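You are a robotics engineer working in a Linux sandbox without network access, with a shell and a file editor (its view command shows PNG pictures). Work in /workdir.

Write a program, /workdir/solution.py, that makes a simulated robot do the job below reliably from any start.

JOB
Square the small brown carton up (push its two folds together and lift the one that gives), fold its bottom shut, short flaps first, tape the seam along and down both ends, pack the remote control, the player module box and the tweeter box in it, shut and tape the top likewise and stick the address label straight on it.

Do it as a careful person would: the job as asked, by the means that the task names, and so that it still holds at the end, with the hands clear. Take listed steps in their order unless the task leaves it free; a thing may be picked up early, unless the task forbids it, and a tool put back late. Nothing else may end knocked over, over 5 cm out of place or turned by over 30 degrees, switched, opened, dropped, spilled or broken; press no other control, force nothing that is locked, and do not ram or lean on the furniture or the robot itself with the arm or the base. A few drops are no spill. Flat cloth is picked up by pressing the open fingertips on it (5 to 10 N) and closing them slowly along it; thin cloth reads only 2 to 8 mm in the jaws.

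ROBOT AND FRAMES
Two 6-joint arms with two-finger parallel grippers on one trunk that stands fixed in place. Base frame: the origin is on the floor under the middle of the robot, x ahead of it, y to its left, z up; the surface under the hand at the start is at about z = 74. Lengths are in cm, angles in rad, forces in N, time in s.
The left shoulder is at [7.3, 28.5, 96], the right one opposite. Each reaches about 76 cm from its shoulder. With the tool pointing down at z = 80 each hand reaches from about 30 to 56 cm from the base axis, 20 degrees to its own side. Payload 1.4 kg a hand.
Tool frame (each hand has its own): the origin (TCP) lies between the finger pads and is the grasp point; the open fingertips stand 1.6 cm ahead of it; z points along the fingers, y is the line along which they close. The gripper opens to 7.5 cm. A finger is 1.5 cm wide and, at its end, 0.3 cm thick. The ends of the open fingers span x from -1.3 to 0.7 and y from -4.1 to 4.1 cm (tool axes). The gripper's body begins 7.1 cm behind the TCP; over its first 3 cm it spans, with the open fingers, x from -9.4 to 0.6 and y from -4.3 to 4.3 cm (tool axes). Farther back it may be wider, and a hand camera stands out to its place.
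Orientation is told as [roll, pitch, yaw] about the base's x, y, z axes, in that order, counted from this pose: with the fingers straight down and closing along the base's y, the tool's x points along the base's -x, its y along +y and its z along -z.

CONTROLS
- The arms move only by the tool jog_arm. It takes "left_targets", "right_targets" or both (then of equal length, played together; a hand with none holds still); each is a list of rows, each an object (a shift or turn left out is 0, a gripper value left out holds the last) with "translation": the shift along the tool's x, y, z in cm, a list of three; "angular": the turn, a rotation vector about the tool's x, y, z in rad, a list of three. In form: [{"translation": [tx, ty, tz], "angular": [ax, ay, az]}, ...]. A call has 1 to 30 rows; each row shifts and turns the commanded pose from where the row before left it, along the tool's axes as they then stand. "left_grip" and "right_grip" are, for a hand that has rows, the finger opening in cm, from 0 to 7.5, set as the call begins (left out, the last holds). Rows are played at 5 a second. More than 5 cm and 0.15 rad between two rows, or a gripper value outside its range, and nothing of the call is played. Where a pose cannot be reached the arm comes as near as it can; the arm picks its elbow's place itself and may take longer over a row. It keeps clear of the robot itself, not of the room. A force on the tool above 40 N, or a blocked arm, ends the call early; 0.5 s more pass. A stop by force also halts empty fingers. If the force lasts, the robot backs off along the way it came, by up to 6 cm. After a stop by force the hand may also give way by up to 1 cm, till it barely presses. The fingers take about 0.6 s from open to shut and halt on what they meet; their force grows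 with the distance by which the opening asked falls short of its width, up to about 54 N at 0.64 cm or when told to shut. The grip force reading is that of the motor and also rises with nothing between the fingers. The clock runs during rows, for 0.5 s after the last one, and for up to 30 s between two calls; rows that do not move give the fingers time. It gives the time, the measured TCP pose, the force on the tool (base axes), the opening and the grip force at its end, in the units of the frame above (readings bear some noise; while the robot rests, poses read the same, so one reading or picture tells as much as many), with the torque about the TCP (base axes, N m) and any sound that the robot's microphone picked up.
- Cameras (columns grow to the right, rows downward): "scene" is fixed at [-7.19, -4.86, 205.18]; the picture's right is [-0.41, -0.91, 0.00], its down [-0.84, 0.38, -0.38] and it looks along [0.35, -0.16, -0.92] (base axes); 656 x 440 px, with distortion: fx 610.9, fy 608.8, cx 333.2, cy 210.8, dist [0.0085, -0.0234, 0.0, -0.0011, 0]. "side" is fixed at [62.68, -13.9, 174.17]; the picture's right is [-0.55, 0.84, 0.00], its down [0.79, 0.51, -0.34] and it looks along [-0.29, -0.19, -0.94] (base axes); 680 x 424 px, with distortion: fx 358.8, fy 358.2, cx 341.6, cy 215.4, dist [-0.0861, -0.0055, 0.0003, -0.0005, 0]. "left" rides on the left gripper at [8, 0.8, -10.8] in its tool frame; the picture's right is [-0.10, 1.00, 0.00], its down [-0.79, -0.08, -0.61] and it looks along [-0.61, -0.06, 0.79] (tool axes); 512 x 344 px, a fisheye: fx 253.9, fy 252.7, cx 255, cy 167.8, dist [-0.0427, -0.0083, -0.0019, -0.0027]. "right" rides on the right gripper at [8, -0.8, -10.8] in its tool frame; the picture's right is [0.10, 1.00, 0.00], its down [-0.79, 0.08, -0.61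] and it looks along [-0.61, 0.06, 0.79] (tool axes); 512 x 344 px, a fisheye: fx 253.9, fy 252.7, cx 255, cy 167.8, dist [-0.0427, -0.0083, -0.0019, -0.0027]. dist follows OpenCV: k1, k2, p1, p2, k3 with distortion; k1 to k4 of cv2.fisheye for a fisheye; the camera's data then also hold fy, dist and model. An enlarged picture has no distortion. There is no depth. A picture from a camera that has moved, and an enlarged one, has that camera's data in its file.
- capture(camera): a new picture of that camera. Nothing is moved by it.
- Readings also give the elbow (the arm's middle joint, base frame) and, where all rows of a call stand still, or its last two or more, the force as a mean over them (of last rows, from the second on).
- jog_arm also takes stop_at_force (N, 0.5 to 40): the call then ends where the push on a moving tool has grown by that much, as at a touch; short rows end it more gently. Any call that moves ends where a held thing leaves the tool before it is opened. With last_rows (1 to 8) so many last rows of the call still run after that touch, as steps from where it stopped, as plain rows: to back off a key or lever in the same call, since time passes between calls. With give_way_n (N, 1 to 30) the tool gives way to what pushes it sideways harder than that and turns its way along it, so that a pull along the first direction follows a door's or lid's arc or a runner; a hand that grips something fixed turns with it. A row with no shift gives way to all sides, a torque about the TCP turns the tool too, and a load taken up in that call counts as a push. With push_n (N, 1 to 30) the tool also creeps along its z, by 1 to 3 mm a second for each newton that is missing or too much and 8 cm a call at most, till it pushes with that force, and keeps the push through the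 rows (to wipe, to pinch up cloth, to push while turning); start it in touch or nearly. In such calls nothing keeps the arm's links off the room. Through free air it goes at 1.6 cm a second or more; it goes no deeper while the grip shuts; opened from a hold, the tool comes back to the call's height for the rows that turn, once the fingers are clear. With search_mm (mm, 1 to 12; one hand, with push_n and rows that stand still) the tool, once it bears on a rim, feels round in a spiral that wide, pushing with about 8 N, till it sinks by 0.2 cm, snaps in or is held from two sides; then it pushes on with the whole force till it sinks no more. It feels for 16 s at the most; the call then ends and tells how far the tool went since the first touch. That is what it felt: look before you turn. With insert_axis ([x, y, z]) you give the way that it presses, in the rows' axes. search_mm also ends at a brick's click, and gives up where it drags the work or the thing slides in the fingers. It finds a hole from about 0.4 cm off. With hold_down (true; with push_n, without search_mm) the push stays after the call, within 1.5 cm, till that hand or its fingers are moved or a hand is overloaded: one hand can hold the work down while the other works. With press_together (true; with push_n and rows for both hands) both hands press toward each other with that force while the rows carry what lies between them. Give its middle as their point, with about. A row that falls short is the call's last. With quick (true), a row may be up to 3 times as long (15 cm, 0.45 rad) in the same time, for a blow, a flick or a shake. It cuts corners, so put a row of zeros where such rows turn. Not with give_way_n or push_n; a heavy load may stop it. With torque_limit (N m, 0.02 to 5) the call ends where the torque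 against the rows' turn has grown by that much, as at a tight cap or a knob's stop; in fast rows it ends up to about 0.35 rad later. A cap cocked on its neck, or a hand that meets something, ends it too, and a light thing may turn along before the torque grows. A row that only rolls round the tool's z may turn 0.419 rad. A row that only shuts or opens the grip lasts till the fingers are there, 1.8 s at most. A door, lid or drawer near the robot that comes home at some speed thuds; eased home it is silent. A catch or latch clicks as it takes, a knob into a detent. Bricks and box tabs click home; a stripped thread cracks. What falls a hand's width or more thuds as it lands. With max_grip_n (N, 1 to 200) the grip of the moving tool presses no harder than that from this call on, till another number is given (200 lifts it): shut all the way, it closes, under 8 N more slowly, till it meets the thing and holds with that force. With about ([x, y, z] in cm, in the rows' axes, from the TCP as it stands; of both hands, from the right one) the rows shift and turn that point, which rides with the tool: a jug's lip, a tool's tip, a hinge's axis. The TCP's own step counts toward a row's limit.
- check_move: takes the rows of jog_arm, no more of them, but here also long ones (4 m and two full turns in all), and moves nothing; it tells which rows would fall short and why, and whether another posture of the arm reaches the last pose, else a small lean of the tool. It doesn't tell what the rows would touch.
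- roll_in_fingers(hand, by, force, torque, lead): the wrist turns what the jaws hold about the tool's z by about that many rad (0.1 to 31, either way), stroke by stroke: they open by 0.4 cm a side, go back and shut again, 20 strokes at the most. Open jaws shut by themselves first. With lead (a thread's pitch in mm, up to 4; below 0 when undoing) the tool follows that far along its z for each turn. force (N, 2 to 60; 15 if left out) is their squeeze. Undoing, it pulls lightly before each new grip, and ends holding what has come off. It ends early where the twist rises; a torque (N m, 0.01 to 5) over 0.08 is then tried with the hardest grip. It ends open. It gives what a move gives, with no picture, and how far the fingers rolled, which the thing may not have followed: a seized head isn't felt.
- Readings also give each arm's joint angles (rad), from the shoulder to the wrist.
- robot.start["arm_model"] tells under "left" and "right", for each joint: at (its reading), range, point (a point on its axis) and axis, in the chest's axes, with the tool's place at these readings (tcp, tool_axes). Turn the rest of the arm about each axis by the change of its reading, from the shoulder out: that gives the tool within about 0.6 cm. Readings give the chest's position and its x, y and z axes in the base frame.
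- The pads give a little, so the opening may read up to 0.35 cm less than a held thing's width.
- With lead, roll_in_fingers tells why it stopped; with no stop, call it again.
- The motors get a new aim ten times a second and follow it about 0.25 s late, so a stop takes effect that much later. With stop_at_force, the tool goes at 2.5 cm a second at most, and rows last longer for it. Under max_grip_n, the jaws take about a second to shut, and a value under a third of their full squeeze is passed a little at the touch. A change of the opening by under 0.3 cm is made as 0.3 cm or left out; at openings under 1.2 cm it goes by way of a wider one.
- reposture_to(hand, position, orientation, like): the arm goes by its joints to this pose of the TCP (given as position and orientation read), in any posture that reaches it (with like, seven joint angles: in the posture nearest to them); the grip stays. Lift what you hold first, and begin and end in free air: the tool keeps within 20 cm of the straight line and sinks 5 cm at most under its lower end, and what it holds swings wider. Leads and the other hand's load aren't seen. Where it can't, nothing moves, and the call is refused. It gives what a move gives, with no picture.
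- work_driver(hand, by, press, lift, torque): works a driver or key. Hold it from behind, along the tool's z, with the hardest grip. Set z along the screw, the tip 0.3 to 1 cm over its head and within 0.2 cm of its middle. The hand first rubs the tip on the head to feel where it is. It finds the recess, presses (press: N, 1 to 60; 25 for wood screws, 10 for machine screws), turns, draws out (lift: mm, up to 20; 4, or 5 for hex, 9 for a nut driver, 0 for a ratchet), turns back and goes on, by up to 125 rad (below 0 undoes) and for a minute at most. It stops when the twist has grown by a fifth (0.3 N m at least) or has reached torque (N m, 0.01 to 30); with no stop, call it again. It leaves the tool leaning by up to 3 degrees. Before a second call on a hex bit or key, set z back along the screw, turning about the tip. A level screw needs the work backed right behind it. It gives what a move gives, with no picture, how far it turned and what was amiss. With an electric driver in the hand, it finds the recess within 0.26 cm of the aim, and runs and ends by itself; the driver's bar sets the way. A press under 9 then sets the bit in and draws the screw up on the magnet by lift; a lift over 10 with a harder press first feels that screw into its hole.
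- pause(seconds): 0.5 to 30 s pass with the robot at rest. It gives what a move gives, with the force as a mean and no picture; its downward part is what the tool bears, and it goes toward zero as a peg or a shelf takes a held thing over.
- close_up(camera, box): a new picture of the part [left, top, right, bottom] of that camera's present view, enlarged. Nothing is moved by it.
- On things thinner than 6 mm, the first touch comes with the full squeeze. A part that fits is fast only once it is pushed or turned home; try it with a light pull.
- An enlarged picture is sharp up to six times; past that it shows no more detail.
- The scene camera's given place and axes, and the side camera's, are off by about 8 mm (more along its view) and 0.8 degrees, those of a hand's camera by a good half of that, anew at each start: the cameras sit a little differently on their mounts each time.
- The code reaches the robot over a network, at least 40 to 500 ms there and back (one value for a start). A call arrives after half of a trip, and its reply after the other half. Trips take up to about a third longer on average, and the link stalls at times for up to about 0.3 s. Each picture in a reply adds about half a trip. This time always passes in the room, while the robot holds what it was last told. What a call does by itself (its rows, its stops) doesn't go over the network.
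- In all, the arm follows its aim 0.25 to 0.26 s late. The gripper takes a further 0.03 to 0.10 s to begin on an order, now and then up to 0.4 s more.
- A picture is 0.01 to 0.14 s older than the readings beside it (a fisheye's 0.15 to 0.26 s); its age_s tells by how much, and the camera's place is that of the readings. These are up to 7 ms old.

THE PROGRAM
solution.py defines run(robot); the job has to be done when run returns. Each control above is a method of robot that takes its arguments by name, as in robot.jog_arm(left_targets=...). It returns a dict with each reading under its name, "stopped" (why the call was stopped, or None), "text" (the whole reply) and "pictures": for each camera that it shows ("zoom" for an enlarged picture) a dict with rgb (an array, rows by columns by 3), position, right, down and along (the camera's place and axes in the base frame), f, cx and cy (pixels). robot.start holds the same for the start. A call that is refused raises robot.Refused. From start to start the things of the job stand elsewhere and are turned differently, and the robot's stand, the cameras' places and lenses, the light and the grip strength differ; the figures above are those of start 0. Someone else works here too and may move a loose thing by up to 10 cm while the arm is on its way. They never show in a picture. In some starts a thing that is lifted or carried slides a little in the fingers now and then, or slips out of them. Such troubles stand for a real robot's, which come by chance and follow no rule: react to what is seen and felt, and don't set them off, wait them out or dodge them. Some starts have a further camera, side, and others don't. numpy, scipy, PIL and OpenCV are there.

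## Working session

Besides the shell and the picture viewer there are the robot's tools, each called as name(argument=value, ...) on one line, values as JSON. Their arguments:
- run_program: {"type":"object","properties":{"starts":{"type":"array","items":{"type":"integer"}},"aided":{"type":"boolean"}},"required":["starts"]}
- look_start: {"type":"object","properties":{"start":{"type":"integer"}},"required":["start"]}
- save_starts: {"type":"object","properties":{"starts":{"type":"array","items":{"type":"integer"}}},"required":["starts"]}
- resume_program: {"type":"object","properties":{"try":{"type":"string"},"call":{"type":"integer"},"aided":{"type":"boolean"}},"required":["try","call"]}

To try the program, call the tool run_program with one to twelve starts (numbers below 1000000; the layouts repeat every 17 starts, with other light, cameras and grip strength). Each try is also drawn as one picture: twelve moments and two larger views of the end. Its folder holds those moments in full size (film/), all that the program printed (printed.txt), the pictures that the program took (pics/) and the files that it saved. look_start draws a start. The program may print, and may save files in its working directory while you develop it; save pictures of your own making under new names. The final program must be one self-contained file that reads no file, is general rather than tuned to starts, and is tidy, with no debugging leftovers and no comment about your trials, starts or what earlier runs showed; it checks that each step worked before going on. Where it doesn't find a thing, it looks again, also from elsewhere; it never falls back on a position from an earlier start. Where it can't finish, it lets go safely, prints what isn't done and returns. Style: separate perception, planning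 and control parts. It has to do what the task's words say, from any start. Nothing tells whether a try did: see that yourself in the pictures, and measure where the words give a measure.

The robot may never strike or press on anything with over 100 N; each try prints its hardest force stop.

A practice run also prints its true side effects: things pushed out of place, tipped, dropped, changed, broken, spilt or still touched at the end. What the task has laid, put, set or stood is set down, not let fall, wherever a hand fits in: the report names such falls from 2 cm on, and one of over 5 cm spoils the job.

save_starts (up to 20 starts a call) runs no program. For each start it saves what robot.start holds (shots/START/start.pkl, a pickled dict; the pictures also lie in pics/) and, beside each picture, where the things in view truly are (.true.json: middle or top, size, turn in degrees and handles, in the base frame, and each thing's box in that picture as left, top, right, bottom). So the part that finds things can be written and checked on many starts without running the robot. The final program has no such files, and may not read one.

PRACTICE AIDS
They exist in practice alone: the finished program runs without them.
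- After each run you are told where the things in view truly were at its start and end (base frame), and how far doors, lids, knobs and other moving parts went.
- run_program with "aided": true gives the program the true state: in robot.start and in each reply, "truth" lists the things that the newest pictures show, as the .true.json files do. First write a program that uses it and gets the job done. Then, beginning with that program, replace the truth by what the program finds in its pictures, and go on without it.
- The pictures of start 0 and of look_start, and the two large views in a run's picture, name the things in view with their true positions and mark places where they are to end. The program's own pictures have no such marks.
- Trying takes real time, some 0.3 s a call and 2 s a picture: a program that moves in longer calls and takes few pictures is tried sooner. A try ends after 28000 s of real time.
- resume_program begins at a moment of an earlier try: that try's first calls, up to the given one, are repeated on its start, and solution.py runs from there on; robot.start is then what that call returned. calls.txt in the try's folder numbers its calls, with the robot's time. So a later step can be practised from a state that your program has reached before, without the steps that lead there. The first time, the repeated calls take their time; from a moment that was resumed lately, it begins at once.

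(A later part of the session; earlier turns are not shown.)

```bash
cd /workdir && cat src/a_geometry.py src/b_models.py src/d1_planning.py
```

```text
"""Square up, fold, tape, pack and label the small brown carton with two arms.

Lengths are in cm, angles in rad, forces in N. A pose is a 4x4 matrix, and most
functions take whole stacks of them. The parts of the program are

    geometry and models   shapes and sizes of the robot and of the things
    perception            finds the things in pictures and calibrates the arms
    planning              chooses places, hand postures and ways between them
    control               drives the soft arms along planned ways
    the job               the steps in their order, each with its check
"""
import re
import time
from contextlib import suppress
from dataclasses import dataclass, field, replace
from functools import partial
from itertools import permutations, product

import cv2
import numpy as np
from scipy import ndimage
from scipy.linalg import block_diag
from scipy.sparse.csgraph import dijkstra
from scipy.spatial.transform import Rotation

# =============================================================================
# Geometry
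# =============================================================================

X, Y, Z = np.eye(3)
QUARTER = np.pi / 2


def vec(x=0., y=0., z=0.):
    return np.stack(np.broadcast_arrays(x, y, z), -1).astype(float)


def norm(v):
    return np.sqrt(np.einsum('...i,...i', v, v))


def unit(v):
    return v / (norm(v)[..., None] + 1e-12)


def wrap(angle, period=2 * np.pi):
    return (angle + period / 2) % period - period / 2


def at(point):
    """The unturned pose at a point."""
    point = np.asarray(point, float)
    pose = np.zeros(point.shape[:-1] + (4, 4)) + np.eye(4)
    pose[..., :3, 3] = point
    return pose


def shift(x=0., y=0., z=0.):
    return at(vec(x, y, z))


def turn(axis, angle):
    """A rotation about one unit axis."""
    x, y, z = axis
    cross = np.array([[0, -z, y, 0], [z, 0, -x, 0], [-y, x, 0, 0], [0, 0, 0, 0]])
    angle = np.asarray(angle, float)[..., None, None]
    return np.eye(4) + np.sin(angle) * cross + (1 - np.cos(angle)) * (cross @ cross)


def twist(six):
    """The pose for a shift followed by a rotation vector."""
    return at(six[:3]) @ turn(unit(six[3:]), norm(six[3:]))


def rotation_vector(pose):
    return Rotation.from_matrix(pose[..., :3, :3]).as_rotvec()


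def origin(pose):
    return pose[..., :3, 3]


def heading(pose):
    return np.arctan2(pose[..., 1, 0], pose[..., 0, 0])


def rotate(pose, vector):
    return np.einsum('...ij,...j->...i', pose[..., :3, :3], vector)


def apply(pose, point):
    return rotate(pose, point) + origin(pose)


def inverse(pose):
    result = at(-np.einsum('...ji,...j->...i', pose[..., :3, :3], origin(pose)))
    result[..., :3, :3] = np.swapaxes(pose[..., :3, :3], -1, -2)
    return result


def attitude(pose):
    """The rotation of a pose alone."""
    return at(-origin(pose)) @ pose


def blend(first, last, share):
    """Poses on the straight way between two."""
    share = np.asarray(share, float)
    spin = rotation_vector(inverse(first) @ last)
    return at(share[..., None] * (origin(last) - origin(first))) @ first @ turn(unit(spin), share * norm(spin))


def distance(first, last):
    """How far apart and how much turned two poses are."""
    step = inverse(first) @ last
    return norm(origin(step)), np.arccos(np.clip(np.einsum('...ii', step) / 2 - 1, -1, 1))


def grid(*ranges):
    """All combinations of the values, as one column for each range."""
    return [column.ravel() for column in np.meshgrid(*ranges, indexing='ij')]


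def span(low, high, step):
    return np.linspace(low, high, int(round(abs(high - low) / step)) + 1)


class Boxes:
    """A set of cuboids, given by the poses of their middles and their sizes."""

    def __init__(self, poses=(), sizes=()):
        self.poses = np.reshape(poses, (-1, 4, 4))
        self.sizes = np.reshape(sizes, (-1, 3)).astype(float)

    def __add__(self, other):
        return Boxes(np.concatenate([self.poses, other.poses]), np.concatenate([self.sizes, other.sizes]))

    def without(self, *numbers):
        return Boxes(np.delete(self.poses, numbers, 0), np.delete(self.sizes, numbers, 0))

    def rim_points(self):
        """Points along the upper and lower edges of the boxes."""
        steps = vec(*grid(span(-.5, .5, .25), span(-.5, .5, .5), [-.5, .5]))
        return apply(self.poses[:, None], self.sizes[:, None] * steps).reshape(-1, 3)

    def gap(self, points):
        """The distance of points from the nearest box, negative inside it."""
        flat = np.ascontiguousarray(np.reshape(points, (-1, 3)).T, np.float32)
        nearest = np.full(flat.shape[1], 99, np.float32)
        for back, size in zip(np.float32(inverse(self.poses)), np.float32(self.sizes)):
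            beyond = np.abs(back[:3, :3] @ flat + back[:3, 3:]) - size[:, None] / 2
            gap = np.sqrt((np.maximum(beyond, 0) ** 2).sum(0)) + np.minimum(beyond.max(0), 0)
            nearest = np.minimum(nearest, gap)
        return nearest.reshape(np.shape(points)[:-1])

    def hide(self, eye, points):
        """Which points lie behind a box, seen from the eye."""
        hidden = np.zeros(len(points), bool)
        for back, size in zip(inverse(self.poses), self.sizes):
            start = apply(back, eye)
            way = back[:3, :3] @ (points - eye).T + 1e-9
            near, far = (-size / 2 - start)[:, None] / way, (size / 2 - start)[:, None] / way
            enter, leave = np.minimum(near, far).max(0), np.maximum(near, far).min(0)
            hidden |= (enter < leave) & (enter < 1) & (leave > 0)
        return hidden


# =============================================================================
# Model of the robot
# =============================================================================

LEFT, RIGHT = HANDS = 'left', 'right'
SIDE = {LEFT: -1, RIGHT: 1}
OTHER = {LEFT: RIGHT, RIGHT: LEFT}
SHOULDER = {LEFT: vec(6, 30, 96), RIGHT: vec(6, -30, 96)}
TABLE_Z = 74.

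# The joints: swing, shoulder, elbow, wrist pitch, wrist yaw, roll.
JOINT_LOW = np.array([-2.583, -1.536, .035, -1.536, -1.536, -2.059])
JOINT_HIGH = np.array([2.583, 2.059, 3.054, 1.536, 1.536, 2.059])
CM_PER_RAD = 12.
JOINT_AXES = np.array([Z, Y, Y, Y, X, Z])
JOINT_STIFFNESS = np.array([8000., 8000, 8000, 1000, 1000, 1000])
# The links bend too, unseen by the motors, by this share of what the joints give.
FLEX = .18
HAND_WEIGHT, HAND_BALANCE = 6.5, vec(-3, 0, -9)
LINKS = at([[0, 0, 0], [2, 0, 0], [0, 0, 26.4], [-6, 0, 24.5], [0, 0, 7.4], [0, 0, 3.55], [4.4, 0, 13.08]])

WIDE_OPEN = 7.5
TIP = vec(-.3, 0, 1.6)
TIP_HALF = vec(.8, .3, 0)

# Balls (x, y, z, radius) that cover the arm, each in the frame of its link.
FINGER_BALLS = np.array([[-.3, .2, 1.1, .6], [-.8, .4, -.5, 1], [-.3, .6, -2.4, 1], [-2.6, .6, -2.3, 1.1],
                         [-.5, 1.2, -4.9, 1.3], [-3, 1.2, -4.7, 1.4], [-5.6, 1.2, -5.4, 1.4], [-8.1, 1.2, -6.3, 1.3]])
GRIPPER_BALLS = np.array([[x, y, -8, 1.7] for x in (-7.7, -4.4, -1) for y in (-2.9, 0, 2.9)]
                         + [[-4.4, 0, -11.8, 3.2], [-7.8, 0, -11, 1.9], [-4.4, 0, -16.6, 3.5],
                            [2, 0, -12.4, .9], [5, 0, -12.4, .9], [8.4, 0, -12, 1.9]])
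LINK_BALLS = {4: np.array([[-4.5, 0, 0, 3.4]]),
              3: np.array([[0, 0, 0, 5.]]),
              2: np.array([[-6, 0, z, 3.7] for z in (18, 13, 8, 3)] + [[-2, 0, 0, 6.5]]),
              1: np.array([[0, 0, z, 4.] for z in (19, 13, 7)])}
HAND_BALLS = 2 * len(FINGER_BALLS) + len(GRIPPER_BALLS) + 2
UPPER_ARM = slice(HAND_BALLS + 5, HAND_BALLS + 8)

TRUNK = Boxes(at([[4.1, 0, 82.5], [6, 30, 92.5], [6, -30, 92.5], [-6, 0, 125]]),
              [[24.4, 86.8, 6.4], [10, 9, 15], [10, 9, 15], [9, 10, 80]])
TABLE = Boxes(shift(40, 0, TABLE_Z - 10), [300, 300, 20])


def bearing(hand, point):
    """The direction of a point from a shoulder."""
    return np.arctan2(*(point - SHOULDER[hand])[1::-1])


def link_poses(hand, joints):
    """The poses of the six links and of the tool."""
    poses = [at(SHOULDER[hand])]
    for index, axis in enumerate(JOINT_AXES):
        poses.append(poses[-1] @ LINKS[index] @ turn(axis, joints[..., index]))
    return poses[1:] + [poses[-1] @ LINKS[6]]


def tool_pose(hand, joints):
    return link_poses(hand, joints)[6]


def solve_joints(hand, pose):
    """The joint angles for a tool pose, and how far it is within the arm's span."""
    upper, fore, crook = 26.4, np.hypot(6, 24.5), np.arctan2(6, 24.5)
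    wrist = apply(pose, vec(-4.4, 0, -16.63)) - SHOULDER[hand]
    swing = np.arctan2(wrist[..., 1], wrist[..., 0])
    axes = turn(Z, -swing) @ pose
    pitch = wrap(np.arctan2(axes[..., 0, 2], axes[..., 2, 2]) - 2.35) + 2.35
    out = norm(wrist[..., :2]) - 2 - 7.4 * np.sin(pitch)
    rise = wrist[..., 2] - 7.4 * np.cos(pitch)
    length = np.hypot(out, rise)
    bend = np.arccos(np.clip((length ** 2 - upper ** 2 - fore ** 2) / (2 * upper * fore), -1, 1))
    shoulder = np.arctan2(out, rise) - np.arctan2(fore * np.sin(bend), upper + fore * np.cos(bend))
    joints = np.stack([swing, shoulder, bend + crook, pitch - shoulder - bend - crook,
                       -np.arcsin(np.clip(axes[..., 1, 2], -1, 1)), np.arctan2(axes[..., 1, 0], axes[..., 1, 1])], -1)
    return joints, np.minimum(upper + fore - length, norm(wrist[..., :2]) - 6)


def wrench_at(pose, point, force):
    """The force and the torque (N cm) about the TCP for a force at a point of the tool."""
    torque = np.cross(rotate(pose, point), force)
    return np.concatenate([np.broadcast_to(force, torque.shape), torque], -1)


def deflection(hand, joints, wrench):
    """How far the joints give when the tool exerts a wrench."""
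    poses = np.stack(link_poses(hand, joints), -3)
    force, torque = wrench[..., None, :3], wrench[..., None, 3:]
    moments = np.cross(origin(poses[..., 6:, :, :]) - origin(poses[..., :6, :, :]), force) + torque
    return (rotate(poses[..., :6, :, :], JOINT_AXES) * moments).sum(-1) / JOINT_STIFFNESS


def place_balls(pose, balls):
    centres = balls[..., :3] @ np.swapaxes(pose[..., :3, :3], -1, -2) + origin(pose)[..., None, :]
    return np.concatenate([centres, np.broadcast_to(balls[..., 3:], centres.shape[:-1] + (1,))], -1)


class Arm:
    """An arm as it truly is. Joint angles are those that its motors read.

    Its errors are six joint offsets, its sag, and the shift and tilt of its foot.
    """
    # The readings are zeroed so that, in this posture, the joint offsets do not displace the TCP.
    ZEROED = np.array([0, .3, 1.9, np.pi - 2.2, 0, 0])

    def __init__(self, hand, errors):
        self.hand, self.errors = hand, errors
        read, true = origin(tool_pose(hand, np.array([self.ZEROED, self.ZEROED + self._offsets(self.ZEROED)])))
        self.foot = at(read) @ twist(np.r_[errors[7:12], 0]) @ at(-true)

    def _offsets(self, joints):
        weight = wrench_at(tool_pose(self.hand, joints), HAND_BALANCE, -HAND_WEIGHT * Z)
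        return self.errors[:6] + (1 + self.errors[6]) * FLEX * deflection(self.hand, joints, weight)

    def pose(self, joints):
        return self.foot @ tool_pose(self.hand, joints + self._offsets(joints))

    def solve(self, pose):
        """The joint angles for a tool pose, and the least room to a limit (negative: out of reach)."""
        joints, room = solve_joints(self.hand, inverse(self.foot) @ pose)
        joints = joints - self._offsets(joints)
        return joints, np.minimum(room, CM_PER_RAD * np.minimum(joints - JOINT_LOW, JOINT_HIGH - joints).min(-1))

    def balls(self, joints, opening, load=None):
        """Balls that cover the arm, from the fingertips to the upper arm, and then those of its load."""
        poses = link_poses(self.hand, joints + self._offsets(joints))
        finger = FINGER_BALLS + [0, opening / 2, 0, 0]
        fingers = np.stack([finger, finger * [1, -1, 1, 1]], 1).reshape(-1, 4)
        parts = [(6, fingers), (6, GRIPPER_BALLS), *LINK_BALLS.items()] + ([] if load is None else [(6, load)])
        return np.concatenate([place_balls(self.foot @ poses[link], balls) for link, balls in parts], -2)


def ball_gaps(some, others):
    """For each of some balls, the distance to the nearest of the others."""
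    a, b = np.float32(some[..., :3] - vec(30, 0, 90)), np.float32(others[..., :3] - vec(30, 0, 90))
    square = (a * a).sum(-1)[..., None] + (b * b).sum(-1)[..., None, :] - 2 * a @ np.swapaxes(b, -1, -2)
    return (np.sqrt(np.abs(square)) - np.float32(others[..., None, :, 3])).min(-1) - some[..., 3]


def posture(yaw=0., tilt=0., lean=0.):
    """Fingers down with the gripper's body toward yaw, then tilted that way and leant to its left."""
    return turn(Z, yaw) @ turn(Y, -np.asarray(tilt)) @ turn(X, lean) @ turn(Y, np.pi)


def tip_at(point, postures, tool_point=TIP):
    """Tool poses that put a point of the tool on a point."""
    return at(point) @ postures @ at(-tool_point)


def touch(point, normal, postures, tool_point=TIP):
    """Tool poses in which a fingertip just touches a surface with this outward normal."""
    lead = np.abs(rotate(inverse(postures), normal)) @ TIP_HALF
    return tip_at(point + lead[..., None] * normal, postures, tool_point)


# =============================================================================
# Models of the things
# =============================================================================

LENGTH, WIDTH, FLAP, CARD = 20., 14., 7., .36
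LONG_HINGE, SHORT_HINGE = 4.82, 4.44
LID = LONG_HINGE + CARD / 2
NEAR, RIGHT_END, FAR, LEFT_END = range(4)
END = {LEFT: LEFT_END, RIGHT: RIGHT_END}
FLAT = .035


@dataclass(frozen=True)
class Carton:
    """A tube of four walls with four flaps at either mouth.

    Its x runs to the right end wall. Upright, its first four flaps are the upper
    ones; lying, they are the near ones. A flap's angle is 0 in line with its wall.
    """
    x: float
    y: float
    yaw: float
    upright: bool = False
    shear: float = QUARTER
    flaps: tuple = (0.,) * 8

    @property
    def height(self):
        """The height of the tube's middle above the table."""
        if self.upright:
            return max(LID, LONG_HINGE + FLAP * np.cos(min(self.flaps[4::2])))
        return CARD + WIDTH / 2 * np.sin(self.shear)

    @property
    def foot(self):
        return shift(self.x, self.y, TABLE_Z) @ turn(Z, self.yaw)

    @property
    def middle(self):
        return self.foot @ shift(z=self.height)

    @property
    def top(self):
        return self.middle @ shift(z=LID)

    def walls(self):
        """The middles of the walls: x along the wall, y inward, z toward the first mouth."""
        along, across = X * LENGTH / 2, rotate(turn(Z, self.shear), X * WIDTH / 2)
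        tube = self.middle @ turn(X, 0 if self.upright else QUARTER)
        return (tube @ at([-across, along, across, -along]) @ turn(Z, [0, self.shear, np.pi, np.pi + self.shear])
                @ shift(y=-CARD / 2))

    def hinges(self):
        """The middles of the eight hinges: y inward, z along the unfolded flap."""
        walls, up = self.walls(), shift(z=[LONG_HINGE, SHORT_HINGE] * 2)
        return np.concatenate([walls @ up, walls @ turn(Y, np.pi) @ up])

    def boxes(self):
        flaps = self.hinges() @ turn(X, -np.array(self.flaps)) @ shift(z=FLAP / 2)
        return Boxes(np.concatenate([self.walls(), flaps]),
                     [[LENGTH, CARD, 2 * LONG_HINGE], [WIDTH, CARD, 2 * SHORT_HINGE]] * 2
                     + [[LENGTH - .3, CARD, FLAP], [WIDTH - .5, CARD, FLAP]] * 4)

    def placed(self, foot):
        return replace(self, x=foot[0, 3], y=foot[1, 3], yaw=heading(foot))

    def rolled(self):
        """The carton after a quarter turn that brings its near side up."""
        order = (6, 5, 4, 7, 2, 1, 0, 3) if self.upright else range(8)
        return replace(self, upright=not self.upright, flaps=tuple(self.flaps[index] for index in order))

    def folded(self, angles):
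        """The same carton with some flaps at other angles."""
        return replace(self, flaps=tuple(angles.get(index, angle) for index, angle in enumerate(self.flaps)))


# The tape gun's x runs from its handle to its roller, its z out of the red hub.
GUN, GUN_LYING = 'tape gun', shift(z=2.9)
ROLLER, ROLLER_RADIUS = vec(14.15, -5.05), 1.2
HUB, HUB_RADIUS = vec(3.7, .82, 2.25), 3.55
HANDLE_Y, HANDLE_WIDTH = -1.95, 2.2
GUN_WEIGHT, GUN_BALANCE = 4.3, vec(1.5, -.3)
GUN_BALLS = np.array([[*ROLLER[:2], z, 1.3] for z in (-1.8, 0, 1.8)] + [[11, -2.8, 0, 2.]]
                     + [[HUB[0] + 2.7 * np.cos(a), HUB[1] + 2.7 * np.sin(a), 0, 3.] for a in np.arange(8) * np.pi / 4]
                     + [[x, HANDLE_Y, 0, 1.7] for x in (-14, -11.5, -9, -6.5, -4)])

# The things to pack: their sizes, with the jaws closing along y, and their colours.
GOODS = {'remote control': (vec(12.5, 4.2, 1.9), 'grey'),
         'player module box': (vec(10.5, 4.2, 2.8), 'green'),
         'tweeter box': (vec(5.6, 5.2, 3.6), 'blue')}


def symmetries(name):
    """The turns after which a thing can be held just as well."""
    length, width, _ = GOODS[name][0]
    return np.arange(0, 4, 1 if length < width + 1 else 2) * QUARTER


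# The label's x runs from its free end onto the feeder.
LABEL, LABEL_Z, LABEL_HOLD = vec(10, 6.2, .04), 7.5, 4.6
FEEDER, FEEDER_AHEAD = vec(11.8, 12, 7.45), 3.25

# The leaflet leans back, toward its y, from its lower edge.
LEAFLET, LEAFLET_LEAN = vec(42, .4, 29), .43


def standing(foot, size):
    """A box that stands on a pose."""
    return Boxes(foot @ shift(z=size[2] / 2), size)


def on_table(x, y, yaw):
    return shift(x, y, TABLE_Z) @ turn(Z, yaw)


def planar(pose):
    return pose[0, 3], pose[1, 3], heading(pose)


def bulk(name, foot):
    """The room that a thing takes up on the table."""
    if name == 'leaflet':
        sides = foot @ shift(y=[0, 19.3]) @ turn(X, [-LEAFLET_LEAN, .27])
        return Boxes(sides @ shift(z=LEAFLET[2] / 2), [LEAFLET + 2] * 2)
    if name == 'label':
        return standing(foot @ shift(FEEDER_AHEAD), FEEDER) + standing(foot @ shift(z=LABEL_Z), LABEL)
    if name == GUN:
        return standing(foot @ shift(6.6), vec(17.5, 12.5, 5.8)) + standing(foot @ shift(-8, HANDLE_Y), vec(15, 2.4, 4.5))
    return standing(foot, GOODS[name][0])


# =============================================================================
# Planning: hand postures, and clear ways between them
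# =============================================================================

AMPLE = 3.
# The nearer a part of the finger is to its tip, the closer it may come to things.
FINGER_SLACK = np.repeat([9, 3, 1.7, 1.7, .7, .7, .5, .3], 2)
CLOSE_SLACK = np.r_[FINGER_SLACK + 1.7, [2.] * 9]
NO_SLACK = np.zeros(0)
JOINT_LEVERS = np.array([40., 40, 35, 30, 30, 25])


class Trouble(Exception):
    """Something cannot be done, or did not go as planned."""


@dataclass
class Aim:
    """A tool pose, and the force and torque that the tool is to exert there."""
    pose: np.ndarray
    wrench: np.ndarray = field(default_factory=lambda: np.zeros(6))


def pushing(pose, force, point=TIP):
    return Aim(pose, wrench_at(pose, point, force))


def as_aims(way):
    return [aim if isinstance(aim, Aim) else Aim(aim) for aim in way]


class Ways:
    """Alternative ways for a hand to do something, as named stages of stacked aims or bare poses.

    Besides the room, the arm has to avoid some parts of the thing that it works on.
    The swept points are those that this thing passes through.
    """

    def __init__(self, opening, liking, avoid=Boxes(), swept=None, load=None, slack=FINGER_SLACK, **stages):
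        self.opening, self.avoid, self.swept, self.load, self.slack = opening, avoid, swept, load, slack
        self.stages = {name: as_aims(way) for name, way in stages.items()}
        aims = [aim for way in self.stages.values() for aim in way]
        self.poses = np.stack(np.broadcast_arrays(*(aim.pose for aim in aims)), 1)
        self.wrenches = np.stack([np.broadcast_to(aim.wrench, (len(self.poses), 6)) for aim in aims], 1)
        self.liking = np.broadcast_to(liking, len(self.poses))

    def stage(self, name, number):
        count = len(self.poses)
        return [Aim(np.broadcast_to(aim.pose, (count, 4, 4))[number], np.broadcast_to(aim.wrench, (count, 6))[number])
                for aim in self.stages[name]]


def chosen(ways, numbers):
    """For each stage of the ways with these numbers, each hand's aims."""
    return {name: {hand: ways[hand].stage(name, number) for hand, number in numbers.items()}
            for name in next(iter(ways.values())).stages}


def displace(stages, hand, motion):
    """Move all aims of a hand by a small motion in the room."""
    for ways in stages.values():
        ways[hand] = [replace(aim, pose=motion @ aim.pose) for aim in ways[hand]]


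def clearances(balls, obstacles, others=None, slack=NO_SLACK):
    """How far each ball of an arm stays from the table, the robot, the obstacles and other balls."""
    gaps = (obstacles + TRUNK + TABLE).gap(balls[..., :3]) - balls[..., 3]
    if others is not None:
        gaps = np.minimum(gaps, ball_gaps(balls, others))
    gaps[..., :len(slack)] += slack
    gaps[..., UPPER_ARM] += [0, 3, 9]
    loose = np.r_[:HAND_BALLS, UPPER_ARM.stop:balls.shape[-2]]
    gaps[..., loose] = np.minimum(gaps[..., loose], ball_gaps(balls[..., loose, :], balls[..., UPPER_ARM, :]) + 1)
    return gaps


def room_for_commands(hand, joints, wrenches, opening):
    """The robot refuses a command that lies in its own body, even if the hand only presses toward it."""
    balls = Arm(hand, np.zeros(12)).balls(joints + (1 + FLEX) * deflection(hand, joints, wrenches), opening)[..., :HAND_BALLS, :]
    return (TRUNK.gap(balls[..., :3]) - balls[..., 3]).min(-1) - .5


def rate(arm, ways, obstacles, others):
    """The ways within reach, best first: their numbers, their least room and the arm's balls."""
    joints, room = arm.solve(ways.poses)
    room = np.minimum(room.min(1), AMPLE)
    if ways.swept is not None:
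        room = np.minimum(room, (obstacles + TRUNK).gap(ways.swept).min(-1))
    numbers = np.argsort(-worth(room) - ways.liking)[:np.clip(np.sum(room > -.5), 10, 300)]
    balls = arm.balls(joints[numbers], ways.opening, ways.load)
    room = np.minimum(room[numbers], clearances(balls, obstacles + ways.avoid, others, ways.slack).min((1, 2)))
    if norm(ways.wrenches[..., :2]).max() > 5:
        room = np.minimum(room, room_for_commands(arm.hand, joints[numbers], ways.wrenches[numbers], ways.opening).min(1))
    order = np.argsort(-worth(room) - ways.liking[numbers])[:16]
    return numbers[order], room[order], balls[order]


def worth(room):
    """Room is worth the more the scarcer it is."""
    return room + 4 * np.minimum(room, .7)


def choose(calibration, ways, obstacles, others=None):
    """The number of the best way for each hand, and the least room that these leave."""
    rated = {hand: rate(calibration.arm(hand), options, obstacles, others) for hand, options in ways.items()}
    if len(rated) == 1:
        (hand, (numbers, room, _)), = rated.items()
        return {hand: numbers[0]}, room[0]
    (left, left_room, left_balls), (right, right_room, right_balls) = rated[LEFT], rated[RIGHT]
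    gaps = ball_gaps(left_balls[:, None], right_balls[None])
    gaps[..., :len(FINGER_SLACK)] += np.minimum(FINGER_SLACK, 1.5)
    room = np.minimum(np.minimum(left_room[:, None], right_room), gaps.min((2, 3)) - .5)
    i, j = peak(worth(room) + ways[LEFT].liking[left, None] + ways[RIGHT].liking[right])
    return {LEFT: left[i], RIGHT: right[j]}, room[i, j]


def stride(first, last):
    """About how far an arm's parts move between two sets of joint angles."""
    return norm((last - first) * JOINT_LEVERS)


def detours(arm, first, last):
    """Joint angles to pass through where the straight way is blocked."""
    ends = arm.pose(np.array([first, last]))
    up, back = grid([0, 4, 9, 15, 22], [0, 5, 10])
    raised, room = arm.solve((shift(z=up) @ ends[:, None] @ shift(z=-back)).reshape(-1, 4, 4))
    chance = np.random.default_rng(0)
    between = first + chance.random((110, 1)) * (last - first)
    between += [0, -.25, -.1, 0, 0, 0] + chance.normal(size=(110, 6)) * np.linspace(.15, .7, 110)[:, None]
    return np.clip(np.concatenate([raised[room > -7], between]), JOINT_LOW + .08, JOINT_HIGH - .08)


def route(arm, first, last, opening, load, obstacles, others):
    """The corners of a clear way from one set of joint angles to another, or None."""
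    def gaps(joints):
        return clearances(arm.balls(joints, opening, load), obstacles, others)

    def clear(joints, margin):
        eased = end_gaps + (.1 * stride(ends, joints[:, None]) - .5)[..., None]
        return np.all(gaps(joints) > np.minimum(eased.min(1), margin), 1)

    def passable(a, b, margin):
        return clear(np.linspace(a, b, int(stride(a, b) / 2) + 3), margin).all()

    ends = np.array([first, last])
    end_gaps = gaps(ends)
    if passable(first, last, 2.5):
        return ends
    for margin in (2.5, 1.2):
        nodes = np.concatenate([ends, detours(arm, first, last)])
        nodes = nodes[clear(nodes, margin)]
        costs = stride(nodes[:, None], nodes) + 6
        proven = set()
        for _ in range(400):
            before = dijkstra(costs, indices=1, return_predecessors=True)[1]
            if before[0] < 0:
                break
            way = [0]
            while way[-1] != 1:
                way.append(before[way[-1]])
            for a, b in set(zip(way, way[1:])) - proven:
                if not passable(nodes[a], nodes[b], margin):
                    costs[a, b] = costs[b, a] = 0
                    break
                proven.add((a, b))
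            else:
                return nodes[way]
    return None


def viewing(target, ranges, slopes, bearings, rolls):
    """Tool poses that hold the hand's camera on a target, from all these places."""
    far, slope, bearing, roll = grid(ranges, slopes, bearings, rolls)
    return (at(target) @ posture(bearing, QUARTER - slope) @ shift(z=-far) @ turn(Z, roll)
            @ turn(Y, -np.arcsin(GAZE[0])) @ at(-Calibration.LENS))


def in_step(routes):
    """The routes with corners added, so that all take equally many steps."""
    lengths = {hand: np.r_[0, np.cumsum(stride(way[:-1], way[1:]) + 1e-6)] for hand, way in routes.items()}
    shares = np.unique(np.concatenate([length / length[-1] for length in lengths.values()]))
    return {hand: np.transpose([np.interp(shares * lengths[hand][-1], lengths[hand], angles) for angles in way.T])
            for hand, way in routes.items()}
```

```bash
cd /workdir && cat src/d2_plans.py
```

```text
# =============================================================================
# Planning: what the hands do to the carton
# =============================================================================

def raised(pose, height):
    return shift(z=height) @ pose


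def passing(points, first, poses):
    """Where points of a thing come to lie as it is moved from its first pose through others."""
    return np.concatenate([apply((pose @ inverse(first))[..., None, :, :], points) for pose in poses], -2)


def dragging(carton, goal, hands=HANDS):
    """A fingertip of each hand presses on the flat carton and slides it. One alone cannot turn it."""
    feet = blend(carton.foot, goal, [0, .33, .67, 1])
    along, across, tilt, lean = grid([0, 5, 9, 13], [-8, 0, 8], span(0, .75, .25), [0, .35])
    liking = -abs(along - 10 * (len(hands) - 1)) / 6 - abs(across) / 14 - tilt - lean
    ways = {}
    for hand in hands:
        postures = posture(bearing(hand, origin(goal)), tilt, SIDE[hand] * lean)
        poses = [touch(apply(foot, vec(SIDE[hand] * along, across, 1)), Z, postures) for foot in feet]
        ways[hand] = Ways(0, liking, ready=[raised(poses[0], 6)], press=[poses[0]],
                          drag=[pushing(pose, -6 * Z) for pose in poses], leave=[poses[-1], raised(poses[-1], 5)])
    return ways


def lower_wall(carton):
    """The middle of the long wall that a lying carton rests on."""
    return carton.foot @ shift(-WIDTH / 2 * np.cos(carton.shear))


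def squeezing(carton, higher=0.):
    """The fingertips push the two folds together, and the right one lifts its fold as it gives.

    A push opens the tube only between its two layers. So each hand leans outward and
    stands on the table with one finger, which puts the other one's edge at that height.
    """
    frame, lean, yaw = lower_wall(carton), .62, span(-.6, .6, .3)
    ways = {}
    for hand, side in SIDE.items():
        def fold(angle):
            return vec(side * LENGTH / 2, 0, CARD) + (side > 0) * WIDTH * vec(np.cos(angle), 0, np.sin(angle))

        def aim(angle, force=0., down=0., off=vec()):
            pose = frame @ tip_at(fold(angle) + off * [side, 1, 1], posture(QUARTER + yaw, 0, side * lean), edge)
            return pushing(pose, rotate(frame, -side * force * vec(np.cos(.41 * angle), 0, np.sin(.41 * angle)) - down * Z), edge)

        opening = max((fold(FLAT)[2] + higher) / np.sin(lean) - 2 * TIP_HALF[1], 0)
        edge, rest = TIP + side * (opening / 2 + TIP_HALF[1]) * Y, 2. * (side < 0)
        ways[hand] = Ways(opening, -abs(yaw), ready=[aim(FLAT, off=vec(2, 0, 4))],
                          lower=[aim(FLAT, off=1.6 * X), aim(FLAT, down=4, off=1.6 * X)],
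                          pinch=[aim(FLAT, 3, 4), aim(FLAT, 10, 4), aim(.17, 10, rest)],
                          squeeze=[aim(.17, 17, rest)], strain=[aim(.17, 25, rest)],
                          lift=[aim(*step, rest) for step in ((.22, 17), (.34, 15), (.52, 12), (.78, 8), (1.05, 5), (1.35, 4))],
                          leave=[aim(1.2), aim(.55), aim(.5, off=vec(2, 0, 2))])
    return ways


def bending(carton):
    """The right jaws straddle the upper right corner and bend the tube past square, by as much as it springs back.

    The left fingers keep it from sliding until the pressure from above does.
    """
    frame = lower_wall(carton)
    tilt, lean = grid(span(-.3, .6, .1), [-.1, 0, .1])
    opening = 4.5

    def corner(angle, force=vec(), off=vec()):
        point = vec(10 + 11.8 * np.cos(angle) + .5 * np.sin(angle), 0, .3 + 11.8 * np.sin(angle) - .3 * np.cos(angle))
        postures = posture(QUARTER, tilt, lean + np.arcsin(2.2 * np.sin(max(angle, QUARTER)) / opening))
        return pushing(frame @ tip_at(point + off, postures, TIP - opening / 2 * Y), rotate(frame, force))

    def stop(off=vec(), force=vec()):
        return pushing(frame @ tip_at(vec(-10.4, 0, .4) + off, posture(QUARTER, tilt, lean - .6)), rotate(frame, force))

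    start, liking = carton.shear, -abs(tilt - .1) - 8 * abs(lean)
    held, away = stop(force=vec(2, 0, -1)), stop(vec(-8, 0, 13))
    return {LEFT: Ways(0, liking, ready=[stop(vec(-2, 0, 3))], lower=[stop(vec(-1.2))], push=[held] * 4,
                       clear=[stop(vec(-2.5, 0, 1.5)), away], bend=[away] * 2, leave=[away] * 3),
            RIGHT: Ways(opening, liking, ready=[corner(start, off=vec(3.5, 0, 4))], lower=[corner(start, off=vec(2.5, 0, .5))],
                        push=[corner(angle, -2 * X, .7 * Z) for angle in np.linspace(start + .1, 1.71, 4)],
                        clear=[corner(1.75, vec(-2, 0, -6))] * 2, bend=[corner(angle, vec(-1, 0, -5)) for angle in (2.05, 2.42)],
                        leave=[corner(2.05), corner(1.55), corner(1.5, off=vec(2, 0, 4))])}


def clasp(side, reach, tilt, lean, swivel):
    """Tool poses, in a frame across the carton, with the fingertips on the wall at this side."""
    return touch(side * reach * X, side * X, posture(QUARTER, tilt, side * lean) @ turn(Z, swivel))


def turning_over(carton, goal, shares, clearance):
    """Poses of the carton's middle as its near side goes up, with its lowest edge just above the table."""
    poses = blend(carton.foot, goal, shares) @ turn(X, -QUARTER * np.array(shares))
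    rims = passing(carton.boxes().rim_points(), carton.middle, [poses])
    return raised(poses, TABLE_Z + np.array(clearance) - rims[..., 2].min(1))


def flap_grip(carton, flap, along, slant):
    """Tool poses with the jaws round a flap's edge, slanted along it to the right or away from the robot."""
    return carton.hinges()[flap] @ turn(Z, np.pi * (flap >= FAR)) @ shift(along, 0, FLAP - 1.4) @ posture(0, slant)


def raising(carton, goal, hand):
    """A hand lifts the lying carton by its upper near flap and stands it on its far edge.

    From there it tips upright with the flap loose between the jaws.
    """
    short, side = np.array([.3, .15, 0]), SIDE[hand]
    on_edge, *tipped = goal @ shift(y=-WIDTH / 2) @ turn(X, short - QUARTER) @ shift(0, -carton.rolled().height, WIDTH / 2)
    middles = [*turning_over(carton, goal @ shift(y=-5), [.1, .35, .55], [4.5, 4.5, 3.5]), raised(on_edge, 2.2), on_edge]
    along, slant, slope = grid(span(0, 6, 1), span(.45, 1.05, .15), [.1, .2, .3])

    def grip(middle, pitch=0.):
        pose = inverse(carton.middle) @ flap_grip(carton, FAR, side * along, -side * slant) @ turn(Z, np.pi * (side > 0))
        return middle @ at(origin(pose)) @ turn(X, pitch) @ attitude(pose)

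    first, settled = grip(carton.middle, -slope), [grip(*tip) for tip in zip(tipped, short[0] - short[1:])]
    ready = at(rotate(carton.foot, vec(0, -4.5, .7))) @ first
    body = place_balls(grip(carton.middle), np.vstack([GRIPPER_BALLS + [0, 0, 0, 1] * (GRIPPER_BALLS[:, :1] > 0), FINGER_BALLS[4:]]))
    crowded = np.maximum(.8 + body[..., 3] - carton.boxes().without(4 + FAR).gap(body[..., :3]), 0).max(1)
    return {hand: Ways(5.5, -.1 * along - 5 * slope - slant - 8 * crowded,
                       swept=passing(carton.boxes().rim_points(), carton.middle, middles), ready=[ready], reach=[first],
                       swing=[grip(middle) for middle in middles], settle=settled, leave=[raised(settled[-1] @ shift(z=-3), 5)])}


def truing(carton, goal):
    """With the near and the right flap in their jaws, the hands slide the upright tube to its place and twist it past square."""
    states = [replace(carton, shear=shear).placed(goal) for shear in (QUARTER + .2, QUARTER + .03)]
    along, slant = grid([-4, -2], span(0, 1.05, .15))
    ways = {}
    for hand, flap in ((LEFT, NEAR), (RIGHT, RIGHT_END)):
        first, twisted, last = (flap_grip(state, flap, along, slant) for state in (carton, *states))
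        ways[hand] = Ways(3.5, -slant, ready=[raised(first, 5.5)], lower=[first], twist=[twisted, last], leave=[raised(last, 5.5)])
    return ways


def tipping(carton, goal):
    """The upright carton is lifted between two fingertips, by its near side so that it swings over, and laid down."""
    pivot = shift(0, -4, -1)
    middles = turning_over(carton, goal, [0, .45, .75, 1, 1], [0, .5, 1.5, 5, 0])
    swept = passing(carton.boxes().rim_points(), carton.middle, middles[1:])
    first, *swing, last = at(origin(middles @ pivot)) @ turn(Z, heading(middles))
    tilt, amount, lean, swivel = grid(span(.45, 1.2, .15), [1.05, 1.25, 1.45], [.55, .75, .95], [-.4, 0, .4])
    ways = {}
    for hand, side in SIDE.items():
        def hold(frame, swung, force=6., up=.45, off=0.):
            pose = frame @ clasp(side, LENGTH / 2 + CARD + off, tilt - swung * amount, lean, swivel)
            return pushing(pose, rotate(frame, vec(-side * force, 0, up)))

        ways[hand] = Ways(0, 2 * amount - lean, swept=swept,
                          ready=[hold(first, 0, 0, 0, 2.5)], pinch=[hold(first, 0, 0, 0), hold(first, 0)],
                          swing=[hold(frame, swung) for frame, swung in zip(swing, (.45, .75, 1))],
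                          lower=[hold(raised(last, 2), 1), hold(last, 1, up=-1.5)],
                          leave=[hold(last, 1, 0, 0), hold(last, 1, 0, 0, 2.5)])
    return ways


def sliding(carton, goal, quarters):
    """Between two fingertips, on the walls so many quarter turns from its ends, the carton is slid and turned."""
    feet = blend(carton.foot, goal, span(0, 1, 1 / 6))
    reach = (WIDTH if quarters % 2 else LENGTH) / 2 + CARD
    frames = feet @ shift(z=carton.height + 1) @ turn(Z, quarters * QUARTER)
    swept = passing(carton.boxes().rim_points(), carton.foot, feet[1:])
    tilt, lean, swivel = grid(span(-.8, .8, .27), [.25, .5], span(-1.6, 1.6, .4))
    ways = {}
    for hand, side in SIDE.items():
        on, off = clasp(side, reach, tilt, lean, swivel), clasp(side, reach + 2.2, tilt, lean, swivel)
        fingers = place_balls(frames[0] @ on, np.vstack([FINGER_BALLS[3:], GRIPPER_BALLS]))
        crowded = np.maximum(.8 + fingers[..., 3] - carton.boxes().gap(fingers[..., :3]), 0).max(1)
        ways[hand] = Ways(0, 2 * lean - abs(tilt) - .4 * abs(swivel) - 5 * crowded, swept=swept,
                          ready=[frames[0] @ off], pinch=[frames[0] @ on],
                          slide=[pushing(frame @ on, rotate(frame, -4.5 * side * X)) for frame in frames],
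                          leave=[frames[-1] @ on, frames[-1] @ off])
    return ways


def on_flap(carton, flap, angle, postures, place, force=0., point=TIP):
    """A fingertip on a flap at this angle. Its place is along the hinge, off the flap's face, and up the flap."""
    face = carton.hinges()[flap] @ turn(X, -angle)
    normal = rotate(face, -Y)
    pose = touch(apply(face, place * [1, -1, 1]) + CARD / 2 * normal, normal, attitude(carton.foot) @ postures, point)
    return pushing(pose, -force * normal, point)


def tucking(carton):
    """Each hand folds a short flap in. Pushing against each other, the flat fingertips also square the tube."""
    carton = replace(carton, shear=QUARTER)
    tilt, lean = grid(span(0, .5, .1), [.5, .65])
    ways = {}
    for hand, side in SIDE.items():
        def aim(angle, force=0., off=0., radius=4.5):
            angle = max(angle, min(carton.flaps[END[hand]], 1.05))
            return on_flap(carton, END[hand], angle, posture(QUARTER, tilt, side * lean), vec(-side, off, radius), force)

        ways[hand] = Ways(0, -abs(tilt - .2) - abs(lean - .5 - .15 * (side < 0)), carton.boxes().without(4 + LEFT_END, 4 + RIGHT_END),
                          slack=CLOSE_SLACK, ready=[aim(-.3, off=2.5, radius=7)], lower=[aim(-.3, off=1.2), aim(-.3)],
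                          fold=[aim(angle, 1) for angle in (.2, .55, .95, 1.4, 1.9)], ease=[aim(1.75, 3)],
                          leave=[aim(1.5), aim(1.05, off=3) if side > 0 else aim(1.5, off=4, radius=1.5)])
    return ways


def holding(carton):
    """The right hand pushes its short flap flat again with one finger, and so gets the other one onto the left flap."""
    tilt = span(0, .3, .06)
    postures = posture(QUARTER, tilt)
    middle = carton.top @ touch(vec(0, .2, -CARD), Z, postures)

    def aim(angle, force=0., off=0.):
        return on_flap(carton, RIGHT_END, angle, postures, vec(-.5, off, 4.8), force, TIP - 3.9 * Y)

    return {RIGHT: Ways(WIDE_OPEN, -6 * abs(tilt - .18), carton.boxes().without(4 + LEFT_END, 4 + RIGHT_END), slack=CLOSE_SLACK,
                        ready=[aim(1.05, off=2.5)], fold=[aim(1.05), aim(1.5, 2), pushing(middle, -2.5 * Z), pushing(middle, -6 * Z)],
                        leave=[middle, middle @ shift(z=-9)])}


def creasing(carton):
    """The left hand pinches the near flap's corner from the side and turns the flap in over the short ones.

    It bears down as if on the carton's middle, which keeps that from tipping.
    """
    lean, flip = grid(span(1.2, 1.6, .1), [0, np.pi])

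    def corner(angle, force=0., back=0.):
        pose = carton.hinges()[NEAR] @ turn(X, -angle) @ shift(-8.6, 0, 5.2) @ posture(0, lean) @ turn(Z, flip) @ shift(z=-back)
        return pushing(pose, -force * Z, apply(inverse(pose) @ carton.top, -6 * X))

    start = carton.flaps[NEAR]
    return {LEFT: Ways(4.5, -lean, ready=[corner(start, back=5.5)], reach=[corner(start)],
                       start=[corner(.26, 2), corner(.52, 3), corner(.75, 4)], finish=[corner(1.05, 4)],
                       back=[corner(.8), corner(.58)], leave=[corner(.58, back=5)])}


def closing_far(carton):
    """The right fingertips push the far flap flat, while the left ones push back low on the near flap."""
    start, resting = carton.flaps[FAR], carton.flaps[NEAR]
    backed = max(resting + .25, .8)
    angles = np.linspace(min(start + .2, 1.3), QUARTER + .06, 6)
    yaw, tilt, lean = grid(span(.7, 2.3, .4), span(-.5, .5, .2), span(.3, .9, .2))
    postures = posture(yaw, tilt, lean)

    def far(angle, force=0., off=0.):
        return on_flap(carton, FAR, angle, postures, vec(-.5, off, 4.8), force)

    def near(angle, force=0., off=0.):
        return on_flap(carton, NEAR, angle, posture(yaw - .7, tilt + .5, .3 - lean), vec(0, off, 3.4 if backed < 1 else 2.5), force)

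    fingers = place_balls(far(.3).pose, np.vstack([FINGER_BALLS[3:], GRIPPER_BALLS]))
    crowded = np.maximum(fingers[..., 3] - carton.folded({FAR: .3}).boxes().gap(fingers[..., :3]), 0).max(1)
    return {LEFT: Ways(0, -abs(lean - .7) - abs(tilt), carton.folded({NEAR: backed}).boxes(), slack=CLOSE_SLACK,
                       ready=[near(resting, off=3)], touch=[near(resting)],
                       fold=[near(backed, np.cos(angle) / np.cos(min(backed, .9))) for angle in angles],
                       leave=[near(resting, off=3)] * 2),
            RIGHT: Ways(0, -abs(lean - .6) - 2 * tilt - 2 * crowded, carton.boxes().without(4 + FAR, 4 + LEFT_END, 4 + RIGHT_END),
                        ready=[far(start, off=2.5)], touch=[far(start)], fold=[far(angle, 1) for angle in angles],
                        leave=[far(QUARTER), raised(far(QUARTER).pose, 3) @ shift(z=-5)])}


def pressing(carton):
    """The left hand pushes the near flap flat with one finger, and holds the lid shut with one on either flap."""
    tilt, yaw = grid(span(.5, .9, .1), [-.2, 0, .2])
    opening, postures = 4., posture(yaw, tilt)
    finger, start = TIP - (opening / 2 + .15) * Y, min(carton.flaps[NEAR], QUARTER)
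    shut = carton.top @ touch(vec(-3.6, 0, 0), Z, postures)

    def near(share, force=0., off=0.):
        return on_flap(carton, NEAR, start + share * (QUARTER - start), postures, vec(-3.6, off, 5.3), force, finger)

    return {LEFT: Ways(opening, -3 * abs(tilt - .8) - 3 * abs(yaw), ready=[raised(near(0, off=1.5).pose, 3)],
                       lower=[near(0, off=1.2), near(0)], fold=[near(share, 1) for share in (.35, .7, 1)],
                       press=[pushing(shut, -17 * Z)], brace=[pushing(shut, rotate(carton.foot, vec(3, 0, -17)))],
                       leave=[shut, raised(shut, 3) @ shift(z=-3), at(rotate(carton.foot, vec(-13, 0, 7))) @ shut])}


GUN_TILT = .3


def gun_grip(tilt):
    """The tool's pose in the frame of the gun, on the handle and with the camera toward the roller."""
    return shift(-3.9, HANDLE_Y, -.6) @ posture(np.pi, -tilt)


def taping(carton, held=inverse(GUN_LYING @ gun_grip(GUN_TILT))):
    """The roller runs up the right end wall, over the edge and along the seam past its middle. Lifting it cuts the tape."""
    upright, trailing = grid(span(1.4, 1.9, .1), span(.9, 1.9, .2))
    grip = inverse(held @ GUN_LYING)
    wall, roller = LENGTH / 2 + CARD + ROLLER_RADIUS, apply(inverse(grip), ROLLER)

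    def gun(along, height, force=vec(), share=0.):
        pose = carton.top @ shift(along, 0, height) @ turn(Y, upright + share * (trailing - upright)) @ turn(X, QUARTER)
        return pushing(pose @ at(-ROLLER) @ grip, rotate(carton.foot, force), roller)

    down = vec(-1.5, 0, -11)
    return {RIGHT: Ways(HANDLE_WIDTH, -3 * abs(upright - 1.5) - abs(trailing - 1.3), carton.boxes(),
                        ready=[gun(wall + 3, -6)], touch=[gun(wall, -6), gun(wall, -6, -6.5 * X)],
                        climb=[gun(wall, -1.5, vec(-6.5, 0, 1)), gun(wall - .3, -1, -2 * X), gun(wall - .3, 1, vec(-1.5, 0, 2)),
                               gun(10, 2.3, Z), gun(8.8, 2.3)],
                        press=[gun(8.8, ROLLER_RADIUS, vec(-.5, 0, -11)), gun(4, ROLLER_RADIUS, down)],
                        roll=[gun(-4, ROLLER_RADIUS, down, 1)],
                        cut=[gun(-4, ROLLER_RADIUS, -X, 1), gun(-4.5, 11, share=1)])}


# =============================================================================
# Planning: what the hands do to the other things
# =============================================================================

def taking_gun(place):
    """The right hand lifts the gun by its handle."""
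    tilt = GUN_TILT + span(-.1, .1, .1)
    grips = place @ GUN_LYING @ gun_grip(tilt)
    return {RIGHT: Ways(5, -5 * abs(tilt - GUN_TILT), ready=[raised(grips, 7)], lower=[grips], lift=[raised(grips, 8)])}


def laying(hand, load, place):
    """The hand sets its load down, just as it holds it."""
    pose = place[None] @ inverse(load.pose)
    return {hand: Ways(5, 0, ready=[raised(pose, 6)], leave=[raised(pose, 6)],
                       set_down=[raised(pose, 1), pushing(pose, -load.weight * Z, apply(load.pose, load.balance))])}


def shifting_gun(place, goal):
    """The right hand slides and turns the gun on the table by the knob on its hub."""
    yaw, tilt = grid(span(-3, 3, .4), [0, .15, .3])
    feet = blend(place, goal, span(0, 1, .2))
    poses = [foot @ GUN_LYING @ touch(HUB, Z, posture(yaw, tilt)) for foot in feet]
    swept = passing(bulk(GUN, place).rim_points() * [1, 1, 0] + TABLE_Z * Z, place, feet[1:])
    return {RIGHT: Ways(5, -3 * tilt, swept=swept, ready=[raised(poses[0], 6)], lower=[poses[0], pushing(poses[0], -3 * Z)],
                        slide=poses, leave=[raised(poses[-1], 5)])}


def goods_grip(name, yaw=0., tilt=0., lean=0., short=0.):
    """The tool's pose, in the frame of a thing's foot, that holds it across its width, so far short of its middle."""
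    return turn(Z, yaw) @ touch(vec(-short, 0, max(GOODS[name][0][2] - 1.9, .2) + 2 * abs(lean)), Z, posture(0, tilt, lean), TIP * Z)


def taking(name, liking, grips, **later):
    return Ways(min(GOODS[name][0][1] + 2.4, WIDE_OPEN), liking, slack=np.minimum(FINGER_SLACK, 2) + .5,
                ready=[raised(grips, 3) @ shift(z=-4)], lower=[grips], lift=[raised(grips, 4) @ shift(z=-2)], **later)


def packing_grip(name, yaw=0.):
    """A grip near one end and with the camera raised, in which the hand fits into the carton."""
    return goods_grip(name, yaw, -.3, short=max(GOODS[name][0][0] / 2 - 3.5, 0))


def grasping(place, hand, name):
    """The hand takes a thing to pack it."""
    return {hand: taking(name, 0, place @ packing_grip(name, symmetries(name)))}


def carrying(hand, name, place, goal):
    """The hand takes a thing, at a slant if need be, and sets it down elsewhere."""
    yaw, tilt, lean, short, end = grid(symmetries(name), span(-.2, 1, .15), [-.15, 0, .15], [0, GOODS[name][0][0] / 4], [0, np.pi])
    grips, drops = place @ goods_grip(name, yaw, tilt, lean, short), goal @ goods_grip(name, yaw + end, tilt, lean, short)
    return {hand: taking(name, -abs(tilt) - 8 * abs(lean) - .3 * short, grips, set_down=[raised(drops, 6), drops])}


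# How far across the carton and how high in it each thing goes, in the order of packing.
BERTHS = {'remote control': vec(0, -2.6, 0), 'player module box': vec(0, 2.6, .5), 'tweeter box': vec(0, -2.5, 1.9)}


def stowing(carton, hand, name):
    """The hand lowers a thing into the open carton. Once its body is past the one short flap, it makes way for the camera."""
    grip = packing_grip(name)

    def inside(along, height):
        return carton.foot @ at(BERTHS[name] + 2 * CARD * Z) @ turn(Z, [0, np.pi]) @ shift(along - grip[0, 3], 0, height) @ grip

    above, berth = inside(-4.5, 19 - BERTHS[name][2]), inside(-3.2, 0)
    return {hand: Ways(GOODS[name][0][1], 0, carton.boxes(), slack=np.r_[[5.] * (HAND_BALLS - 2), 3], ready=[above],
                       lower=[inside(-4.5, 4), inside(-3.2, 2), pushing(berth, -1.5 * Z)], leave=[inside(-3.2, 2), inside(-4.5, 4), above])}


def label_grip(slope, roll, skew):
    """The tool's pose, in the label's frame, with the jaws above and below its free end."""
    return shift(-LABEL_HOLD) @ posture(skew, QUARTER - slope) @ turn(Z, roll)


def peeling(place, hand, roll, skew):
    """The hand pinches the label's free end and draws it off the feeder."""
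    slope = span(.25, .55, .1)

    def grip(back=0., up=0.):
        return place @ shift(-back, 0, LABEL_Z + .6 + up) @ label_grip(slope, roll, skew)

    return {hand: Ways(3, -5 * abs(slope - .45), ready=[grip(5, 1)], reach=[grip()], peel=[grip(8), grip(9, 3)])}


def label_seat(carton, hand, half):
    """The label's pose on one half of the lid, when it is laid from the end at this hand."""
    return carton.top @ shift(y=3.4 * half) @ turn(Z, np.pi * (hand == RIGHT))


def dab(hand, point):
    """Poses that put a fingertip on a point from above, and the liking for them."""
    yaw, tilt, lean = grid(span(-1.2, 1.2, .4), [0, .3, .6], span(-.6, .6, .3))
    return touch(point, Z, posture(bearing(hand, point) + yaw, tilt, lean)), -abs(yaw) / 2 - tilt - abs(lean)


def labelling(carton, hand, roll, skew, half):
    """One hand lays the label on its seat, and lets go while the other one holds it down."""
    seat, slope = label_seat(carton, hand, half), span(.4, .6, .1)
    lay = seat @ shift(z=1 + 1.6 * np.sin(slope)) @ label_grip(slope, roll, skew)
    away, (finger, liking) = lay @ shift(z=-5), dab(OTHER[hand], apply(seat, 2 * X))
    pressed = pushing(finger, -5 * Z)
    return {hand: Ways(0, -5 * abs(slope - .5), ready=[raised(lay, 7)], lay=[lay], press=[lay] * 2, free=[away], leave=[raised(away, 3)]),
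            OTHER[hand]: Ways(0, liking, ready=[raised(finger, 13)], lay=[raised(finger, 4)], press=[finger, pressed], free=[pressed],
                              leave=[raised(finger, 4)])}


def smoothing(carton, label, hand):
    """A fingertip dabs the label, at this pose on the lid, down all over."""
    seat = carton.top @ label
    finger, liking = dab(hand, origin(seat))
    spots = at(rotate(seat, vec([0, -3.5, -3.5, 3.5, 3.5], [0, -1.6, 1.6, 1.6, -1.6])))[:, None] @ finger
    return {hand: Ways(0, liking, ready=[raised(finger, 4)],
                       **{f'dab {number}': [raised(spot, 2), spot, pushing(spot, -7 * Z), pushing(spot, -7 * Z), raised(spot, 2.5)]
                          for number, spot in enumerate(spots)})}


def backing_off(hand, pose, opening):
    """The hand draws back and up from what it touches."""
    back, up = grid([0, 2.5, 5], [2, 5])
    return {hand: Ways(opening, .6 * back + .1 * up, leave=[raised(pose @ shift(z=-back), up)])}
```

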